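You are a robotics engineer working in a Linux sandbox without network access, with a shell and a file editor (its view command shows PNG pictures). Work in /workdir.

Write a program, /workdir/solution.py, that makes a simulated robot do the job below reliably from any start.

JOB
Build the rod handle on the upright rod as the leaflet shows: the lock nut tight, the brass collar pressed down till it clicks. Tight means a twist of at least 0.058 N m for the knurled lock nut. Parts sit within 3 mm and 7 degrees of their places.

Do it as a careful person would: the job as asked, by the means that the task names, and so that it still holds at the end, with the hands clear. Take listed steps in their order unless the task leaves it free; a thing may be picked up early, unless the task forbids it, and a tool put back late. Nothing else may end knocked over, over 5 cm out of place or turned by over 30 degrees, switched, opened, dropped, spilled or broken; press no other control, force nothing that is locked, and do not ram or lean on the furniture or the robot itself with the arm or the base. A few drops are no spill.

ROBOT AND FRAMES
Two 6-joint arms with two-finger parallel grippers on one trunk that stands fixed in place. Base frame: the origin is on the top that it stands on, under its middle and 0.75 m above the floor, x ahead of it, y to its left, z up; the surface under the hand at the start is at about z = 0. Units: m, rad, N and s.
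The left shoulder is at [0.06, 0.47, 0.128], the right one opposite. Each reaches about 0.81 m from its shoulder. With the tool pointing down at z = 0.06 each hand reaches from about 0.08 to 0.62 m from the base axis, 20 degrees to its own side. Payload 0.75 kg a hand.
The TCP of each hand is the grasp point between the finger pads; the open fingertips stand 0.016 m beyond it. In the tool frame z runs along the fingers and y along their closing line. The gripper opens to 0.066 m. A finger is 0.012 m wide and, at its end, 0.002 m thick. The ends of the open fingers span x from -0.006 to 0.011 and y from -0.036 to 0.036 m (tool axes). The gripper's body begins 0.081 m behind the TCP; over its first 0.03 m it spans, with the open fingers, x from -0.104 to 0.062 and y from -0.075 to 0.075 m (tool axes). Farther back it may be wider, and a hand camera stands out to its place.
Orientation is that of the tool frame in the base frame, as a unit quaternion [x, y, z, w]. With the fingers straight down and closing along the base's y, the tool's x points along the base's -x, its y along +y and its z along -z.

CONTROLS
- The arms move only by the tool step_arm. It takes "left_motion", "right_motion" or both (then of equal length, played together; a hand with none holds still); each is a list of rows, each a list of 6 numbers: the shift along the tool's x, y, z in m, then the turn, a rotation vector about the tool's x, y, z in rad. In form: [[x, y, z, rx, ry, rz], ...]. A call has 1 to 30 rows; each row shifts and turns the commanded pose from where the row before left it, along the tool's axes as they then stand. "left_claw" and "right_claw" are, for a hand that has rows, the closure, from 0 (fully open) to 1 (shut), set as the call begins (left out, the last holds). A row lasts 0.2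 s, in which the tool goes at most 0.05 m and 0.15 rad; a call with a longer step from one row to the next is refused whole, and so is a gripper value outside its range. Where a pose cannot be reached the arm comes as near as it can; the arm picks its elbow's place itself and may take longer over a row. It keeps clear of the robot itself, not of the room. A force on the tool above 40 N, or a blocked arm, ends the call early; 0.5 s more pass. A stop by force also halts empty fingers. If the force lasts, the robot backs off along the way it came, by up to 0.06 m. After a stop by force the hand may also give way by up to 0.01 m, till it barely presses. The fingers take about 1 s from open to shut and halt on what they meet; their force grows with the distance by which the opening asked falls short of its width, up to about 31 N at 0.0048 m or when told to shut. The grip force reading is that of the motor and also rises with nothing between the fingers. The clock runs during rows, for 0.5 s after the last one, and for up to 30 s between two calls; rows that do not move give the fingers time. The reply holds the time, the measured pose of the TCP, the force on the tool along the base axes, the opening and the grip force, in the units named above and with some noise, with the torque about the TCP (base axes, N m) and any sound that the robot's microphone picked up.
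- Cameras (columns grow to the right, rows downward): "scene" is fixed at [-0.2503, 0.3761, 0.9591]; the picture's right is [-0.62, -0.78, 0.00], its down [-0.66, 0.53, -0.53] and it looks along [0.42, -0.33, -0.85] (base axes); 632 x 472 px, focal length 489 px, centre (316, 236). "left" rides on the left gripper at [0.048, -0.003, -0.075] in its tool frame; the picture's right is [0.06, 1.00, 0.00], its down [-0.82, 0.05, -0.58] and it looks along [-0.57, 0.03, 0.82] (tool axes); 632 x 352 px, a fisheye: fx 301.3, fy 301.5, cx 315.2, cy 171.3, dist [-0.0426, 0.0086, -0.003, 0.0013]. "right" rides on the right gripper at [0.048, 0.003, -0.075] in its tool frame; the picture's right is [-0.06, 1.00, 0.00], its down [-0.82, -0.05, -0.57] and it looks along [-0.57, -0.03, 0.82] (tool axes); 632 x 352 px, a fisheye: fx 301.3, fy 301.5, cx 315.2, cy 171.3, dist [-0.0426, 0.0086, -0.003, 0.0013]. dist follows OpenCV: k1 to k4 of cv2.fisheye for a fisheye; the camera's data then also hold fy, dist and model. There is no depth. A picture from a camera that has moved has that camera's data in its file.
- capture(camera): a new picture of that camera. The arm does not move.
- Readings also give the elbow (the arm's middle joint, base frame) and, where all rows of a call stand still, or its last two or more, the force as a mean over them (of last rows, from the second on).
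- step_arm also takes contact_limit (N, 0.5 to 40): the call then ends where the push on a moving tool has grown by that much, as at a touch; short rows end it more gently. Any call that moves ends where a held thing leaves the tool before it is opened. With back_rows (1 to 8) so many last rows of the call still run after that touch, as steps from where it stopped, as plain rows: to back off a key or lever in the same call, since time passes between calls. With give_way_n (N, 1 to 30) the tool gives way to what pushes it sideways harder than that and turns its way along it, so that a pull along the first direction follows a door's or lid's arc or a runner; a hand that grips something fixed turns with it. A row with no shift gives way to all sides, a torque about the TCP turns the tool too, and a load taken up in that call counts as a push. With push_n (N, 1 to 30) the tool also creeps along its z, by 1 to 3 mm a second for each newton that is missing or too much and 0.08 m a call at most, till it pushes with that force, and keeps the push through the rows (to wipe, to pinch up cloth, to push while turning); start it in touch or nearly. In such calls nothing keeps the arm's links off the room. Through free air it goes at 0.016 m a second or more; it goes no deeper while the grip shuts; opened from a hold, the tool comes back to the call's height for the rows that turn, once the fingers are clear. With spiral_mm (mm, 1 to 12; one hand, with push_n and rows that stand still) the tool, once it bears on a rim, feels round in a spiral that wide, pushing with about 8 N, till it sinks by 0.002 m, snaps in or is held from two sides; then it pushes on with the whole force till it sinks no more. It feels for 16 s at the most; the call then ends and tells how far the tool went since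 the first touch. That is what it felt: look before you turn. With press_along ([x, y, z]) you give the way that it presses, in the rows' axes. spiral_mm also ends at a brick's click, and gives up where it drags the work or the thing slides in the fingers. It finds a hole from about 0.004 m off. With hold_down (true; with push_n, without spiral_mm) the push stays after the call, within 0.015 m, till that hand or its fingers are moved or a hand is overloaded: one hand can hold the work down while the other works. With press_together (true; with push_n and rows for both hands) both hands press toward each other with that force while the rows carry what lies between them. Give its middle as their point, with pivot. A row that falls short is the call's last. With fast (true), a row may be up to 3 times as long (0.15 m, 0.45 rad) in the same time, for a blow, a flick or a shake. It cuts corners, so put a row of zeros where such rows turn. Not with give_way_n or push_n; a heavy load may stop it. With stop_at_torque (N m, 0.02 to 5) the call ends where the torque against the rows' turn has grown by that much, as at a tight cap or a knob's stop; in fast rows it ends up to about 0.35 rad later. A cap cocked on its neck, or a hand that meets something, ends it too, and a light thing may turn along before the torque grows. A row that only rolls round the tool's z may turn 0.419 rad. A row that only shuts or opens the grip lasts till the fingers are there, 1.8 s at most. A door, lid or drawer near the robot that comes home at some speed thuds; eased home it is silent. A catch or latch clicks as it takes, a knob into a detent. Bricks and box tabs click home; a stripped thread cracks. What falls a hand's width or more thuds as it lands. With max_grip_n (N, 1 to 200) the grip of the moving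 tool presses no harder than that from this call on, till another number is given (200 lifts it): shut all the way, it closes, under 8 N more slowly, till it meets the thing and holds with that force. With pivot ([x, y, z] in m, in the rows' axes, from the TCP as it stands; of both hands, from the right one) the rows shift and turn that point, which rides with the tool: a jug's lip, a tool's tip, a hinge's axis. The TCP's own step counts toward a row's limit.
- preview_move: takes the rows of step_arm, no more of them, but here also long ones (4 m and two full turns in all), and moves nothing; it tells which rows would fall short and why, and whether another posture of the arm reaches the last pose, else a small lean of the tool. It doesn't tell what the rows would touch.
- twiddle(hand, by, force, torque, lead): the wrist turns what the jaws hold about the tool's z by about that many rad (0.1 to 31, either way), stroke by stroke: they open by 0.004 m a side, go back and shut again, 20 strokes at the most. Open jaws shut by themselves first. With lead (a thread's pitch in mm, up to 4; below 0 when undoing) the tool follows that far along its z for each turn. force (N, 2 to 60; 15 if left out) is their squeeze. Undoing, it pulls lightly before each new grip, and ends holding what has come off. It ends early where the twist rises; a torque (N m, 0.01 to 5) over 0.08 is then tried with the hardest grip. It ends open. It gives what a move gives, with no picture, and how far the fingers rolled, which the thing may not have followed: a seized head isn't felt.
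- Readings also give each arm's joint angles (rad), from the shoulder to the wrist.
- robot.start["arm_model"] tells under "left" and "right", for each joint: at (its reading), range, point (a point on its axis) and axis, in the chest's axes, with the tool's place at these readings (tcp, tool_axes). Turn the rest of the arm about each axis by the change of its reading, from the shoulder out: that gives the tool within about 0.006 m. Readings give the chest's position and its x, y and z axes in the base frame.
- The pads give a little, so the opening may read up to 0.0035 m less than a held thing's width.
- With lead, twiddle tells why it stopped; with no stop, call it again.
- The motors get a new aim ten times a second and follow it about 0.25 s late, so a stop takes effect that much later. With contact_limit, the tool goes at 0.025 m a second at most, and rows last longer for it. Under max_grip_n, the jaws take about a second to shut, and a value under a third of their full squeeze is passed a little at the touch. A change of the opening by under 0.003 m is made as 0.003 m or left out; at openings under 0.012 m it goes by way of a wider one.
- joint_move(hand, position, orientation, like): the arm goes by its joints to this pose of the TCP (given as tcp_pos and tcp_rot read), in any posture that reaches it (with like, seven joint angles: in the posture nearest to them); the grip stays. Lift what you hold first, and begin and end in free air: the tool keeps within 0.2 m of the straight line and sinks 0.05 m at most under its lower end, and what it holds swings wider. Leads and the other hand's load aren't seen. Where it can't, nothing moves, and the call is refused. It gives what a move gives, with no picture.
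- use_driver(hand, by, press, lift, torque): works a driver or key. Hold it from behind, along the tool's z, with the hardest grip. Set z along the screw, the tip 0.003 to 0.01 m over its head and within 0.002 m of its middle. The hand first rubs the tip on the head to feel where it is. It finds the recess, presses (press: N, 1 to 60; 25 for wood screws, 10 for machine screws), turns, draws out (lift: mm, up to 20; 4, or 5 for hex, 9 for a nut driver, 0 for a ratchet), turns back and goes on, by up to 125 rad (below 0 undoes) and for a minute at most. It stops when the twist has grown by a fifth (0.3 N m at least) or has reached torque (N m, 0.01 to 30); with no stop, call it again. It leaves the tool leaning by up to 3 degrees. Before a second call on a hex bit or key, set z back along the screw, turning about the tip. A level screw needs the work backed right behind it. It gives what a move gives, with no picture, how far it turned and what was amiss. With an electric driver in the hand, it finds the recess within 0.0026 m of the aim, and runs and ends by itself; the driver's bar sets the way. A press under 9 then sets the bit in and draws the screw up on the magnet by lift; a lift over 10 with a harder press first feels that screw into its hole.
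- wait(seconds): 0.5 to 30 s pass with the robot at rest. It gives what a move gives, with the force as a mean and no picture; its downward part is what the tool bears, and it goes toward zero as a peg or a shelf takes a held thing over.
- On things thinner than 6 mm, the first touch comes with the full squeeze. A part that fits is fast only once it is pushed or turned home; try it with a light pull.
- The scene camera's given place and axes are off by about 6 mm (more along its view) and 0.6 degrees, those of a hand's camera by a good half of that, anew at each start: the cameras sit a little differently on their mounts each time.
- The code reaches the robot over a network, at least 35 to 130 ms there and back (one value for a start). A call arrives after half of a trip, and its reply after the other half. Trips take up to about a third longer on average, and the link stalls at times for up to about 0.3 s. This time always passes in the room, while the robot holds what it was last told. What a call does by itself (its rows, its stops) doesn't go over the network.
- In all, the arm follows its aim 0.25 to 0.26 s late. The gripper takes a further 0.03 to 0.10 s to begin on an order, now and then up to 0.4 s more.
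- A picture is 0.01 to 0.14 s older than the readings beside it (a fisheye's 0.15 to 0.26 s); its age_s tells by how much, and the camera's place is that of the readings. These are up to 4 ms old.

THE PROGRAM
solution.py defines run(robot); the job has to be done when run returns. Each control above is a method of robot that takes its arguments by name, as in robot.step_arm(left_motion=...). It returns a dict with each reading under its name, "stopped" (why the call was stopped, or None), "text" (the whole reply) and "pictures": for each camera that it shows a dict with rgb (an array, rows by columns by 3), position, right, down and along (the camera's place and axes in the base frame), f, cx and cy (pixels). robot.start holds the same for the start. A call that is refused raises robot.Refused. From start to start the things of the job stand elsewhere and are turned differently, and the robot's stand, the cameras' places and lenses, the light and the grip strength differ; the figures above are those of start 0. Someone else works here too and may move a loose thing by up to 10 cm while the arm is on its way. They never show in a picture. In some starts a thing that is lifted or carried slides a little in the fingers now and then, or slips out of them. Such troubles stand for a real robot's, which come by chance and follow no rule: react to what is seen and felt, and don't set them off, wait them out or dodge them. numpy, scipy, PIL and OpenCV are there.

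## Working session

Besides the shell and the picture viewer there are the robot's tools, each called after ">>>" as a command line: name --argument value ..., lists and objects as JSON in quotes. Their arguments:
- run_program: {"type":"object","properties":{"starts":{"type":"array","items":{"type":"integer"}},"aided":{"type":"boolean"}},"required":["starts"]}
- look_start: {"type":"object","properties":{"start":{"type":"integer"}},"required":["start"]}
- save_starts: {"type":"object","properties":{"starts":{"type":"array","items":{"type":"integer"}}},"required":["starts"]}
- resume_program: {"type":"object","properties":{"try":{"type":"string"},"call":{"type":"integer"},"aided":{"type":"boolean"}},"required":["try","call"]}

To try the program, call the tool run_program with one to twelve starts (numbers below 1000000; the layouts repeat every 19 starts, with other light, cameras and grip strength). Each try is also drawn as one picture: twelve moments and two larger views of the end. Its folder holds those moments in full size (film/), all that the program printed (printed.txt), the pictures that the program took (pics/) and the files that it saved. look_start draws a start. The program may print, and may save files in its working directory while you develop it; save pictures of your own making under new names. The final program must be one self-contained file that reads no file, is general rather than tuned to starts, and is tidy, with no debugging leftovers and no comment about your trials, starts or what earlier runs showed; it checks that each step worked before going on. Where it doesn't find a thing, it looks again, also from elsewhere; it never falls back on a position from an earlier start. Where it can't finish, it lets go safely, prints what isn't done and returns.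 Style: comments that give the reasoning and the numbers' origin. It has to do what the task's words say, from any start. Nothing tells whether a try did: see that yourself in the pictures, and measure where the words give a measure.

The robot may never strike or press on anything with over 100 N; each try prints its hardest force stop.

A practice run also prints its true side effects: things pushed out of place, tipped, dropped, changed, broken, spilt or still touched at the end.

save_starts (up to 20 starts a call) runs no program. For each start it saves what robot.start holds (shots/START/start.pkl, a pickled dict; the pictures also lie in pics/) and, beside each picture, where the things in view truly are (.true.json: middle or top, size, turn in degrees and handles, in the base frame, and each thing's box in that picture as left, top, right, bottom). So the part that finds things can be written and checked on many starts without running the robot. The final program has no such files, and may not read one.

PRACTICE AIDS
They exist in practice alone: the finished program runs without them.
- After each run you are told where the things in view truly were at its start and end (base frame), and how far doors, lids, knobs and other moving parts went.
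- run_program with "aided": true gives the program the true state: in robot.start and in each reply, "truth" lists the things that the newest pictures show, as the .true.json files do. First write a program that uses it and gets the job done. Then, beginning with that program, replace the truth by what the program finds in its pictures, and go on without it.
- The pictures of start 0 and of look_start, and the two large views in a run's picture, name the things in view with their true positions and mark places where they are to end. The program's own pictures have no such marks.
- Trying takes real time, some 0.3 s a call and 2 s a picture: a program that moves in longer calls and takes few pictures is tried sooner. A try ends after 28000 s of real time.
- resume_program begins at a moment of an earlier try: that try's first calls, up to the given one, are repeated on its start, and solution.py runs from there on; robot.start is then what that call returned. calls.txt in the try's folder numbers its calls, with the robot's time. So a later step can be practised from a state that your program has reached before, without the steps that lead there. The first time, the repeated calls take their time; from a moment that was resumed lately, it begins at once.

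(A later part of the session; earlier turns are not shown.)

```bash
cd /workdir && wc -l src/*.py dev/*.py && cat src/10_base.py src/40_arm.py src/50_room.py
```

```text
   175 src/10_base.py
   274 src/20_view.py
   240 src/30_find.py
   268 src/40_arm.py
   148 src/50_room.py
   415 src/60_job.py
    41 dev/a2.py
    22 dev/a3.py
    48 dev/a4.py
    13 dev/a5.py
    24 dev/a6.py
    19 dev/a7.py
     5 dev/a8.py
     8 dev/b1.py
    30 dev/b2.py
    44 dev/b3.py
    20 dev/b4.py
    17 dev/b5.py
    10 dev/b6.py
    15 dev/b7.py
    31 dev/b8.py
    14 dev/b9.py
     8 dev/c1.py
     8 dev/c2.py
    21 dev/c3.py
    23 dev/c4.py
    29 dev/e1.py
    29 dev/e2.py
    70 dev/e3.py
    36 dev/e4.py
    12 dev/e5.py
    93 dev/kin.py
    43 dev/lib.py
    12 dev/mont.py
     6 dev/mv.py
    14 dev/plot.py
    74 dev/rec.py
    14 dev/state7.py
    18 dev/t1.py
    10 dev/t2.py
     6 dev/t3.py
     9 dev/t4.py
    32 dev/t5.py
    16 dev/t6.py
    88 dev/vis0.py
  2552 total
"""Builds the fishing-rod handle on the upright rod, as the leaflet shows.

The arms read their own pose too coarsely for a 9 mm rod, so each hand's camera is first
located against the work board, the stand and the rod, and a model of the arm's errors is fitted
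to that. Each part is then found, looked at closely, taken with a leaning hand (so that the rod
passes in front of the gripper), measured in the fingers, threaded, led down and checked.

All places are in the bench frame: its origin is on the table under the rod, z is up and y runs
along the board. Units are m, rad, N and s. A pose is a pair (position, rotation matrix).
"""
from dataclasses import dataclass
from itertools import product, takewhile

import cv2
import numpy as np
from scipy import ndimage
from scipy.optimize import least_squares
from scipy.sparse.csgraph import dijkstra
from scipy.spatial.transform import Rotation

# ---------------------------------------------------------------------------------------------
# The kit. Sizes are measured in calibrated hand-camera pictures.
# ---------------------------------------------------------------------------------------------

# The leaflet's steps 2 to 13.
ORDER = ['rubber', 'pale', 'pale', 'dark', 'pale', 'dark', 'seat', 'hood', 'nut',
         'dark', 'pale', 'cone', 'collar']


class Shape:
    """A turned body: its outline as (height, radius) from the foot up, and its bore, in mm."""

    def __init__(self, name, outline_mm, bore_mm):
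        self.name = name
        self.profile = np.array(outline_mm, float) / 1000
        self.bore = bore_mm / 1000
        self.height = self.profile[-1, 0]
        self.radius = self.profile[:, 1].max()
        self.profile[:, 0] -= self.height / 2  # heights count from the middle
        self.reversible = np.allclose(self.profile[:, 1], self.profile[::-1, 1])


SHAPES = {
    'rubber': Shape('rubber butt ring', [(0, 15.7), (12, 15.7)], 5.0),
    'pale': Shape('pale cork ring', [(0, 15), (12.6, 15)], 5.0),
    'dark': Shape('dark cork ring', [(0, 15), (12.6, 15)], 5.0),
    'seat': Shape('reel seat', [(0, 13.5), (15, 13.5), (15, 11.8), (38, 11.8), (38, 9.4),
                                (66, 9.4)], 5.0),
    'hood': Shape('sliding hood', [(0, 13.5), (14, 13.5)], 10.0),
    'nut': Shape('knurled lock nut', [(0, 13.7), (11, 13.7)], 10.0),
    'cone': Shape('cork nose cone', [(0, 15), (6.5, 15), (20, 9.8)], 5.0),
    'collar': Shape('brass collar', [(0, 8.5), (9, 8.5)], 4.7),
    'peg': Shape('small peg of the board', [(0, 4), (5, 4)], 0),
    'stud': Shape('large peg of the board', [(0, 8.5), (5, 8.5)], 0),
}

BOARD = (0.120, 0.290, 0.010)    # half sizes along x and y, and the height of the top
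STAND = (0.0541, 0.0691, 0.026)  # the same for the red plate, inside its 1 mm bevel
FLANGE_TOP = 0.036               # where the first part comes to rest
ROD_TOP, ROD_RADIUS = 0.239, 0.0045
TAPER, TIP_RADIUS = 0.0045, 0.0024

UP = np.array([0.0, 0.0, 1.0])


class Trouble(Exception):
    """A step did not work; it may be tried again."""


# ---------------------------------------------------------------------------------------------
# Geometry
# ---------------------------------------------------------------------------------------------

def norm(v):
    return np.linalg.norm(v, axis=-1)


def unit(v):
    v = np.asarray(v, float)
    return v / (norm(v)[..., None] + 1e-12)


def angle_between(a, b):
    return np.arccos(np.clip(unit(a) @ unit(b), -1, 1))


def rotation(vector):
    return Rotation.from_rotvec(vector).as_matrix()


def rotation_vector(matrix):
    return Rotation.from_matrix(matrix).as_rotvec()


def about(axis, angle):
    """Rotation matrices about the coordinate axis 0, 1 or 2."""
    i, j = (axis + 1) % 3, (axis + 2) % 3
    m = np.zeros(np.shape(angle) + (3, 3))
    m[..., axis, axis] = 1
    m[..., i, i] = m[..., j, j] = np.cos(angle)
    m[..., j, i], m[..., i, j] = np.sin(angle), -np.sin(angle)
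    return m


def frame_on(axis):
    """A rotation whose z is the given axis and whose y is level."""
    return about(2, np.arctan2(axis[1], axis[0])) @ about(1, np.arctan2(norm(axis[:2]), axis[2]))


def circle(centre, radius, axis=UP):
    return centre + radius * about(2, np.arange(24) * np.pi / 12)[..., 0] @ frame_on(axis).T


def swing(a, b):
    """The shortest rotation that takes direction a to b."""
    return rotation(unit(np.cross(a, b)) * angle_between(a, b))


def leaning(heading, lean):
    """A hand that points toward the heading, `lean` off straight down, its camera on top."""
    return about(2, heading) @ about(1, -lean) @ about(0, np.pi)


def compose(a, b):
    return a[0] + a[1] @ b[0], a[1] @ b[1]


def inverse(a):
    return -a[1].T @ a[0], a[1].T


def nudged(pose, step):
    """The pose shifted by step[:3] and turned about its own origin by step[3:]."""
    return pose[0] + step[:3], rotation(step[3:]) @ pose[1]


def over(points, plate, more=0.0):
    return (abs(points[..., 0]) < plate[0] + more) & (abs(points[..., 1]) < plate[1] + more)


def ground_height(points):
    """The height of the table, board or stand under the points."""
    return np.maximum(over(points, BOARD) * BOARD[2], over(points, STAND) * STAND[2])


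@dataclass(eq=False)
class Part:
    """A part's middle and axis (foot to top), and how well a picture bore that out (0 to 1)."""
    kind: str
    centre: np.ndarray
    axis: np.ndarray
    score: float = 0.0

    @property
    def shape(self):
        return SHAPES[self.kind]

    @property
    def foot(self):
        return self.centre - self.axis * self.shape.height / 2

    def moved(self, pose):
        return Part(self.kind, pose[0] + pose[1] @ self.centre, pose[1] @ self.axis, self.score)

    def rims(self):
        """Points round each corner of the outline."""
        return np.vstack([circle(self.centre + self.axis * h, r, self.axis)
                          for h, r in self.shape.profile])


# The wooden pegs that stand on the board.
PEGS = [Part(kind, np.array([x, y, 12.5]) / 1000, UP) for kind, x, row in (
    ('peg', -85, (130, 260)), ('peg', -20, (-205, 130, 195, 260)),
    ('peg', 45, (-205, -135, 130, 195, 260)),
    ('stud', -85, (-135,)), ('stud', -20, (-135,))) for y in row]

# ---------------------------------------------------------------------------------------------
# The arms
# ---------------------------------------------------------------------------------------------

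# Link lengths from robot.start['arm_model'].
SHOULDER = np.array([0.06, 0.47, 0.128])
UPPER_ARM, FOREARM, WRIST_TO_TCP = np.array([0.0595, 0.0, 0.30]), 0.30, 0.20
# The joints' ranges less a margin. The elbow stays bent, since a stretched arm reads its friction
# as a large force, and the wrist bends to one side only, which keeps it off its singularity.
JOINT_LOW = np.array([-2.6, -1.6, 0.55, -2.93, 0.2, -2.93])
JOINT_HIGH = np.array([2.6, 1.15, 3.02, 2.93, 2.12, 2.93])
FULL_OPENING = 0.066
# The cameras' nominal mounts (task text): position and rotation vector in the tool frame.
MOUNTS = {'left': ([0.048, -0.0029, -0.0746], [-0.4902, -0.4610, 1.4598]),
          'right': ([0.048, 0.0029, -0.0746], [-0.4688, -0.4979, 1.5747])}
CAMERA_DIP = np.radians(35)  # how far it looks in toward the fingers
# Friction: half of the way that a joint's command goes on reversing before the joint follows.
PLAY = np.array([3.5, 15.0, 10.0, 4.0, 4.5, 3.0]) / 1000
# Expected size of what the calibration finds: the joints' zeros, their sag per metre of
# overhang, the base's place, and the camera's place and turn on its mount.
ERROR_SPREAD = np.repeat([0.04, 0.02, 0.015, 0.002, 0.004, 0.006], [6, 6, 2, 1, 3, 3])


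class Arm:
    """One arm: its kinematics, its calibration and its moves. Poses are those of the fingers."""

    def __init__(self, robot, name, base):
        self.robot, self.name, self.base = robot, name, base
        self.side = 1 if name == 'left' else -1
        self.shoulder = SHOULDER * [1, self.side, 1]
        self.mount = (np.array(MOUNTS[name][0]), rotation(MOUNTS[name][1]))
        self.camera_on_hand = self.mount
        self.errors = np.zeros(len(ERROR_SPREAD))
        self.sightings = []  # (joints, camera position, camera axes, weight)
        self.touch_up = (np.zeros(3), np.eye(3))  # what the last picture adds to the model
        self.slack = np.zeros(6)  # where each joint's command stands within its play
        self.held = None  # the part in the fingers, in the hand's frame
        self.heard = ''
        self.read(robot.start)
        self.aim = self.joints.copy()

    # Kinematics -------------------------------------------------------------------------------

    def chain(self, q):
        """TCP, tool axes, elbow and wrist in the base frame, for one or many postures."""
        q, mirror = np.moveaxis(q, -1, 0), -self.side
        axes = about(2, mirror * q[0]) @ about(1, q[1])
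        elbow = self.shoulder + axes @ UPPER_ARM
        axes = axes @ about(1, q[2])
        wrist = elbow + axes[..., 2] * FOREARM
        axes = axes @ about(2, mirror * q[3]) @ about(1, q[4]) @ about(2, mirror * q[5])
        return wrist + axes[..., 2] * WRIST_TO_TCP, axes, elbow, wrist

    def jacobian(self, q):
        """The TCP's shift and turn (rows) for a rad of each joint (columns)."""
        tcp, axes = self.chain(q + np.eye(7, 6) * 1e-6)[:2]
        return np.c_[tcp[:6] - tcp[6], rotation_vector(axes[:6] @ axes[6].T)].T / 1e-6

    def unchain(self, tcp, axes):
        """The inverse of chain; out of reach, the elbow comes out stretched."""
        mirror, upper = -self.side, norm(UPPER_ARM)
        crook = np.arctan2(UPPER_ARM[0], UPPER_ARM[2])
        w = tcp - axes[:, 2] * WRIST_TO_TCP - self.shoulder
        bend = np.arccos(np.clip((w @ w - upper ** 2 - FOREARM ** 2) / (2 * upper * FOREARM), -1, 1))
        heading = np.arctan2(w[1], w[0])
        pitch = (np.arctan2(norm(w[:2]), w[2])
                 - np.arctan2(FOREARM * np.sin(bend), upper + FOREARM * np.cos(bend)))
        m = (about(2, heading) @ about(1, pitch + bend)).T @ axes
        return np.array([mirror * heading, pitch - crook, bend + crook,
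                         mirror * np.arctan2(m[1, 2], m[0, 2]), np.arccos(np.clip(m[2, 2], -1, 1)),
                         mirror * np.arctan2(m[2, 1], -m[2, 0])])

    @staticmethod
    def _misreading(q, errors):
        """How far the joints truly are from their readings: a zero error and a sag."""
        forearm = q[..., 1] + q[..., 2]
        s, c = np.sin(forearm), np.cos(forearm)
        s3, c3, s4, c4 = np.sin(q[..., 3]), np.cos(q[..., 3]), np.sin(q[..., 4]), np.cos(q[..., 4])
        elbow = FOREARM * s + WRIST_TO_TCP / 3 * (s * c4 + c * s4 * c3)
        overhang = np.stack([0 * s, 0.45 * np.sin(q[..., 1] + 0.2) + elbow, elbow,
                             -WRIST_TO_TCP * s * s4 * s3, WRIST_TO_TCP * (c * s4 + s * c4 * c3),
                             0 * s], -1)
        return errors[:6] + errors[6:12] * overhang

    def camera_model(self, q, errors):
        tcp, axes = self.chain(q + self._misreading(q, errors))[:2]
        position, turn = nudged(self.mount, errors[15:])
        return ((tcp + axes @ position) @ self.base[1].T + self.base[0] + errors[12:15],
                self.base[1] @ axes @ turn)

    def hand(self, q=None):
        """The hand's true pose now, or at the given joint readings."""
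        position, axes = compose(self.camera_model(self.joints if q is None else q, self.errors),
                                 inverse(self.camera_on_hand))
        return position @ self.touch_up[1].T + self.touch_up[0], self.touch_up[1] @ axes

    def solve(self, pose):
        """The joint readings at which the hand truly has this pose, or None."""
        base = compose(self.touch_up, (self.base[0] + self.errors[12:15], self.base[1]))
        camera = compose(inverse(base), compose(pose, self.camera_on_hand))
        q = true = self.unchain(*compose(camera, inverse(nudged(self.mount, self.errors[15:]))))
        for _ in range(2):
            q = true - self._misreading(q, self.errors)
        return q if np.all(q > JOINT_LOW) and np.all(q < JOINT_HIGH) else None

    def line(self, start, end, step):
        """Postures along the straight way between two poses, or None."""
        turn = rotation_vector(end[1] @ start[1].T)
        count = int(max(norm(end[0] - start[0]) / step, norm(turn) / 0.08)) + 1
        way = [self.solve(nudged(start, np.r_[end[0] - start[0], turn] * t))
               for t in np.arange(1, count + 1) / count]
        if any(q is None for q in way) or np.any(abs(np.diff(way, axis=0)) > 1):
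            return None
        return np.array(way)

    # Seeing -----------------------------------------------------------------------------------

    def look(self, bare_from):
        """Takes a picture, locates it on the bench and improves the arm's model with it."""
        picture = self.snap()
        if not self.sightings:
            first = self.robot.start['pictures'][self.name]
            self.camera_on_hand = locate_on_hand([View(p, self.mount) for p in (picture, first)],
                                                 self.opening)
        doubt = max(0.015 / (1 + len(self.sightings)), 0.0015)
        view = View(picture, self.camera_model(self.joints, self.errors))
        hand = compose(view.pose, inverse(self.camera_on_hand))
        for corners in (FINGER_BLADE, FINGER_KNUCKLE):
            for side in (-1, 1):
                finger = finger_points(corners, self.opening, side) @ hand[1].T + hand[0]
                view.free[view.silhouette(finger, 3)] = 0
        rows, columns = np.indices(view.free.shape)
        view.free[np.hypot(columns - view.middle[0], rows - view.middle[1]) > 305] = 0  # lens rim
        unblocked = view.free.copy()
        if self.held:
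            view.free[view.silhouette(self.held.moved(hand).rims(), 6)] = 0
        information, view.matches = locate_camera(view, doubt, bare_from)
        view.free = unblocked
        if view.matches > 40:
            # The model itself is good to about 0.5 mm and 1.5 mrad.
            spread = (np.linalg.inv(information + np.eye(6))
                      + np.diag(np.repeat([0.0005, 0.0015], 3) ** 2))
            weight = np.linalg.cholesky(np.linalg.inv(spread)).T
            self.sightings.append((self.joints, *view.pose, weight))
            self._calibrate()
        self.touch_up = compose(view.pose, inverse(self.camera_model(self.joints, self.errors)))
        return view

    def snap(self):
        self.read(self.robot.wait(seconds=0.5))  # pictures are up to 0.26 s old
        return self.robot.capture(camera=self.name)['pictures'][self.name]

    def _calibrate(self):
        q, positions, axes, weights = (np.array(column) for column in zip(*self.sightings))

        def residuals(errors):
            position, turn = self.camera_model(q, errors)
            miss = np.c_[position - positions, rotation_vector(turn @ axes.transpose(0, 2, 1))]
            return np.r_[(weights @ miss[..., None]).ravel(), errors / ERROR_SPREAD]

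        self.errors = least_squares(residuals, self.errors, x_scale=ERROR_SPREAD, loss='soft_l1',
                                    f_scale=2, max_nfev=25).x

    # Moving -----------------------------------------------------------------------------------

    def read(self, reply):
        """Takes the readings in. The joint angles are rounded to 0.1 degrees, so they are
        refined with the TCP's position (good to 0.05 mm) and its turn (1.2 mrad)."""
        q = np.delete(reply[self.name + '_joint angles'], 2)  # the third is a placeholder
        tcp, axes = self.chain(q)[:2]
        turn = Rotation.from_quat(reply[self.name + '_tcp_rot']).as_matrix() @ axes.T
        weight = 0.0006 / np.repeat([0.00005, 0.0012], 3)
        slope = self.jacobian(q) * weight[:, None]
        miss = np.r_[reply[self.name + '_tcp_pos'] - tcp, rotation_vector(turn)] * weight
        self.joints = q + np.linalg.solve(slope.T @ slope + np.eye(6), slope.T @ miss)
        self.opening = reply[self.name + '_opening']
        self.reply = reply
        self.heard += ' '.join(line for line in reply['text'].splitlines() if 'heard' in line)

    def send(self, aims, **options):
        """Commands these joint aims, one a row, or more rows where one would be too long."""
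        rows = []
        for aim in aims:
            count = 0
            while True:
                count += 1
                tcp, axes = self.chain(np.linspace(self.aim, aim, count + 1))[:2]
                back = axes[:-1].transpose(0, 2, 1)
                shifts = (back @ np.diff(tcp, axis=0)[..., None])[..., 0]
                turns = rotation_vector(back @ axes[1:])
                if norm(shifts).max() < 0.045 and norm(turns).max() < 0.145:
                    break
            rows += np.c_[shifts, turns].tolist()
            self.aim = aim
        for i in range(0, len(rows), 30):
            self.read(self.robot.step_arm(**{self.name + '_motion': rows[i:i + 30]}, **options))
            if self.reply['stopped']:
                self.restart()
                raise Trouble('the arm stopped: ' + str(self.reply['stopped']))

    def restart(self):
        """After a stop or a skill of the robot's own, the command goes on from where it stands."""
        self.aim, self.slack = self.joints.copy(), np.zeros(6)

    def follow(self, way, **options):
        """Goes through the postures, taking up each joint's play where it reverses."""
        aims, aim, last, slack = [], self.aim, self.joints, self.slack
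        for q in way:
            wanted = np.where(abs(q - last) > 3e-4, np.sign(q - last) * PLAY, slack)
            aim = aim + (q - last) + (wanted - slack)
            aims.append(aim)
            last, slack = q, wanted
        self.send(aims, **options)
        self.slack = np.clip(slack + last - self.joints, -PLAY, PLAY)

    def glide(self, pose, step=0.015, **options):
        """Goes straight to the pose, `step` a row."""
        way = self.line(self.hand(), pose, step)
        if way is None:
            raise Trouble('a straight move is out of reach')
        self.follow(way, **options)

    def shift(self, by, step=0.015, **options):
        position, axes = self.hand()
        self.glide((position + by, axes), step, **options)

    def carried(self):
        """The held part as it stands in the room."""
        return self.held.moved(self.hand())

    def settle(self, pose, point, within, tries=8):
        """Brings a point of the hand to where the pose has it, `within` (x, y, z). The last
        millimetres are left to the joints with little friction, at the cost of a slight turn."""
        goal = pose[0] + pose[1] @ point

        def miss(q):
            position, axes = self.hand(q)
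            return np.r_[(position + axes @ point - goal) / within,
                         rotation_vector(axes @ pose[1].T) / 0.02]

        for _ in range(tries):
            now = miss(self.joints)
            if abs(now).max() < 1:
                return True
            slope = np.array([miss(self.joints + e) - now for e in np.eye(6) * 1e-5]).T / 1e-5
            step = -np.linalg.solve(slope.T @ slope + np.diag((PLAY / 1.2e-4) ** 2), slope.T @ now)
            step[abs(step) < PLAY / 8] = 0
            self.follow([self.joints + 0.8 * step])
        return abs(miss(self.joints)).max() < 1

    def roll(self, by, step, **options):
        """Turns the wrist about the tool's z, `step` a row. Returns why it stopped, if it did."""
        count = int(np.ceil(abs(by) / step - 1e-9)) or 1
        rows = [[0, 0, 0, 0, 0, by / count]] * count
        self.read(self.robot.step_arm(**{self.name + '_motion': rows}, **options))
        self.aim = self.aim - np.eye(6)[5] * self.side * by
        if self.reply['stopped']:
            self.restart()
        return self.reply['stopped']

    def claw(self, opening):
        return {self.name + '_claw': float(np.clip(1 - opening / FULL_OPENING, 0, 1))}

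    def grip(self, opening, **options):
        """Sets the fingers and waits for them: about 1 s, and up to 0.5 s till they begin."""
        self.send([self.aim] * 5, **self.claw(opening), **options)


# ---------------------------------------------------------------------------------------------
# Keeping clear of things
# ---------------------------------------------------------------------------------------------

# The hand as balls (x, y, z, radius) in its own frame, from the task's extents and side views.
HAND_BALLS = np.array(
    [(0.052, 0, -0.079, 0.013), (0.03, 0, -0.088, 0.012)]  # camera and its stalk
    + [(x, y, -0.093, 0.02) for x in (-0.016, 0.016) for y in (-0.06, -0.03, 0, 0.03, 0.06)]
    + [(x, y, z, 0.016) for x, z in ((-0.09, -0.115), (-0.06, -0.13)) for y in (-0.015, 0.015)]
    + [(0, 0, -0.13, 0.036), (0, 0, -0.165, 0.036), (0, 0, -0.2, 0.042)])
# A finger likewise, with y counted outward from its gripping face.
FINGER_BALLS = np.array(
    [(x, 0.001, 0.0145, 0.0015) for x in (-0.001, 0.007)]
    + [(x, 0.002, 0.005, 0.003) for x in (-0.001, 0.008)]
    + [(x, 0.003, -0.008, 0.005) for x in (-0.002, 0.010)]
    + [(x, 0.005, -0.025, 0.008) for x in (-0.003, 0.012)]
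    + [(x, 0.008, -0.05, 0.013) for x in (-0.005, 0.018)] + [(0.003, 0.008, -0.07, 0.018)])
TRAVEL_GAP = 0.025  # a travelling hand strays up to 1.5 cm from its way


def finger_balls(*openings):
    return np.vstack([np.c_[finger_points(FINGER_BALLS[:, :3], opening, side), FINGER_BALLS[:, 3]]
                      for side in (-1, 1) for opening in openings])


def to_upright(points, centre, radius, top):
    """Distance to a cylinder that stands on the table."""
    aside, above = norm(points[..., :2] - centre[:2]) - radius, points[..., 2] - top
    return np.where((aside > 0) & (above > 0), np.hypot(aside, above), np.maximum(aside, above))


def to_segment(points, a, b):
    t = np.clip(((points - a) * (b - a)).sum(-1) / ((b - a) ** 2).sum(-1), 0, 1)
    return norm(points - a - t[..., None] * (b - a))


class Room:
    """What is known to stand about, and ways round it."""

    def __init__(self, base):
        self.base = base
        self.loose = []          # parts that lie about
        self.top = FLANGE_TOP    # of what is on the rod
        # The middle of the leaflet's foot and the way that it leans back. Till it is found, it
        # is taken to stand right behind the board.
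        self.leaflet = (np.array([BOARD[0] + 0.02, -0.2, 0]), np.array([1.0, 0, 0]))

    def to_furniture(self, points):
        """Distance to the leaflet, the trunk's foot and mast, and each arm's base plate and first
        link (sizes from the scene pictures)."""
        gaps = [to_leaflet(points, self.leaflet)]
        gaps += [to_upright(points, self.base[0], r, top) for r, top in ((0.055, 0.11), (0.035, 2))]
        for side in (-1, 1):
            shoulder = self.base[0] + self.base[1] @ (SHOULDER * [1, side, 1])
            gaps += [to_upright(points, shoulder, r, top) for r, top in ((0.115, 0.015), (0.065, 0.17))]
        return np.min(gaps, axis=0)

    def gaps(self, arm, q, balls, spare=None):
        """For each posture, how far the balls (in the hand's frame) keep from the ground, and how
        far from all else but the part `spare`."""
        position, axes = arm.hand(q)
        points = position[:, None] + balls[:, :3] @ axes.transpose(0, 2, 1)
        ground = [points[..., 2]]
        for plate in (BOARD, STAND):
            beyond = abs(points) - plate
            ground.append(norm(np.maximum(beyond, 0)) + np.minimum(beyond.max(-1), 0))
        shoulder, elbow = (p @ self.base[1].T + self.base[0] for p in (arm.shoulder, arm.chain(q)[2]))
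        others = [self.to_furniture(points), to_upright(points, 0 * UP, ROD_RADIUS, ROD_TOP),
                  to_upright(points, 0 * UP, 0.016, self.top),
                  to_segment(points, shoulder, elbow[:, None]) - 0.035]
        for part in self.loose + PEGS:
            if part is not spare:
                local = abs((points - part.centre) @ frame_on(part.axis))
                others.append(to_upright(local, 0 * UP, part.shape.radius, part.shape.height / 2))
        return [(np.min(gaps, axis=0) - balls[:, 3]).min(1) for gaps in (ground, others)]

    def body_gap(self, arm, q):
        """The least gap round the forearm and the hand, without its fingers, in each posture."""
        elbow, wrist = (p @ self.base[1].T + self.base[0] for p in arm.chain(q)[2:])
        forearm = np.linspace(wrist, elbow, 9)
        gaps = np.minimum(self.to_furniture(forearm), to_upright(forearm, 0 * UP, 0.016, ROD_TOP))
        return np.min([*self.gaps(arm, q, HAND_BALLS), gaps.min(0) - 0.04], axis=0)

    def clearance(self, arm, q, opening):
        """The least gap round the whole arm and what it holds, in each posture."""
        balls = finger_balls(opening)
        if arm.held:
            balls = np.r_[balls, [np.r_[arm.held.centre + arm.held.axis * 0.7 * h, r]
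                                  for h, r in arm.held.shape.profile]]
        return np.min([*self.gaps(arm, q, balls), self.body_gap(arm, q)], axis=0)

    def route(self, arm, goal):
        """Postures to pass on the way to the goal: the shortest free way over a few raised and
        some random ones, testing a leg only when it is needed."""
        nodes = [arm.joints, goal]
        for position, axes in (arm.hand(), arm.hand(goal)):
            nodes += [arm.solve((position + UP * rise, axes)) for rise in (0.04, 0.08, 0.14, 0.22)]
        chance = np.random.default_rng(0)
        for t in chance.uniform(size=120):
            q = nodes[0] + t * (goal - nodes[0]) + chance.normal(size=6) * chance.uniform(0.1, 0.5)
            nodes.append(np.clip(q, JOINT_LOW, JOINT_HIGH))
        nodes = np.array([q for q in nodes if q is not None])
        gaps = self.clearance(arm, nodes, arm.opening)
        keep = (gaps > TRAVEL_GAP) & (arm.hand(nodes)[0][:, 2] < 0.42) | (np.arange(len(nodes)) < 2)
        nodes, gaps = nodes[keep], gaps[keep]
        lever = np.array([0.45, 0.45, 0.4, 0.2, 0.2, 0.1])  # m that the hand goes for a rad
        lengths = norm((nodes[:, None] - nodes) * lever) + 0.02
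        while True:
            total, before = dijkstra(lengths, indices=0, return_predecessors=True)
            if np.isinf(total[1]):
                raise Trouble('there is no free way')
            path = [1]
            while path[0]:
                path.insert(0, before[path[0]])
            for a, b in zip(path, path[1:]):
                t = np.linspace(0, 1, int(lengths[a, b] / 0.008) + 2)
                gap = self.clearance(arm, nodes[a] + np.outer(t, nodes[b] - nodes[a]), arm.opening)
                # Near a tight end of the way, the gap need only widen away from that end.
                needed = np.minimum(gaps[a] + 0.15 * t * lengths[a, b],
                                    gaps[b] + 0.15 * (1 - t) * lengths[a, b]) - 0.004
                if np.any(gap < np.minimum(needed, TRAVEL_GAP)):
                    lengths[a, b] = lengths[b, a] = 0
                    break
            else:
                return nodes[path]

    def travel(self, arm, goal, **options):
        """Takes the arm to the posture, round everything."""
        corners = self.route(arm, goal)
        way = []
        for a, b in zip(corners, corners[1:]):
            # A first small step takes up the joints' play before the leg begins.
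            way += [a + (b - a) * 0.02, b]
        arm.follow(way, **options)


LEAFLET_WIDTH, LEAFLET_HEIGHT, LEAFLET_LEAN = 0.42, 0.265, np.radians(22)


def to_leaflet(points, leaflet):
    """Distance to the wedge that the standing leaflet fills."""
    foot, back = leaflet
    d = points - foot
    return np.max([d @ (UP * np.sin(LEAFLET_LEAN) - back * np.cos(LEAFLET_LEAN)),
                   abs(d @ np.cross(UP, back)) - LEAFLET_WIDTH / 2,
                   d[..., 2] - LEAFLET_HEIGHT], axis=0)
```

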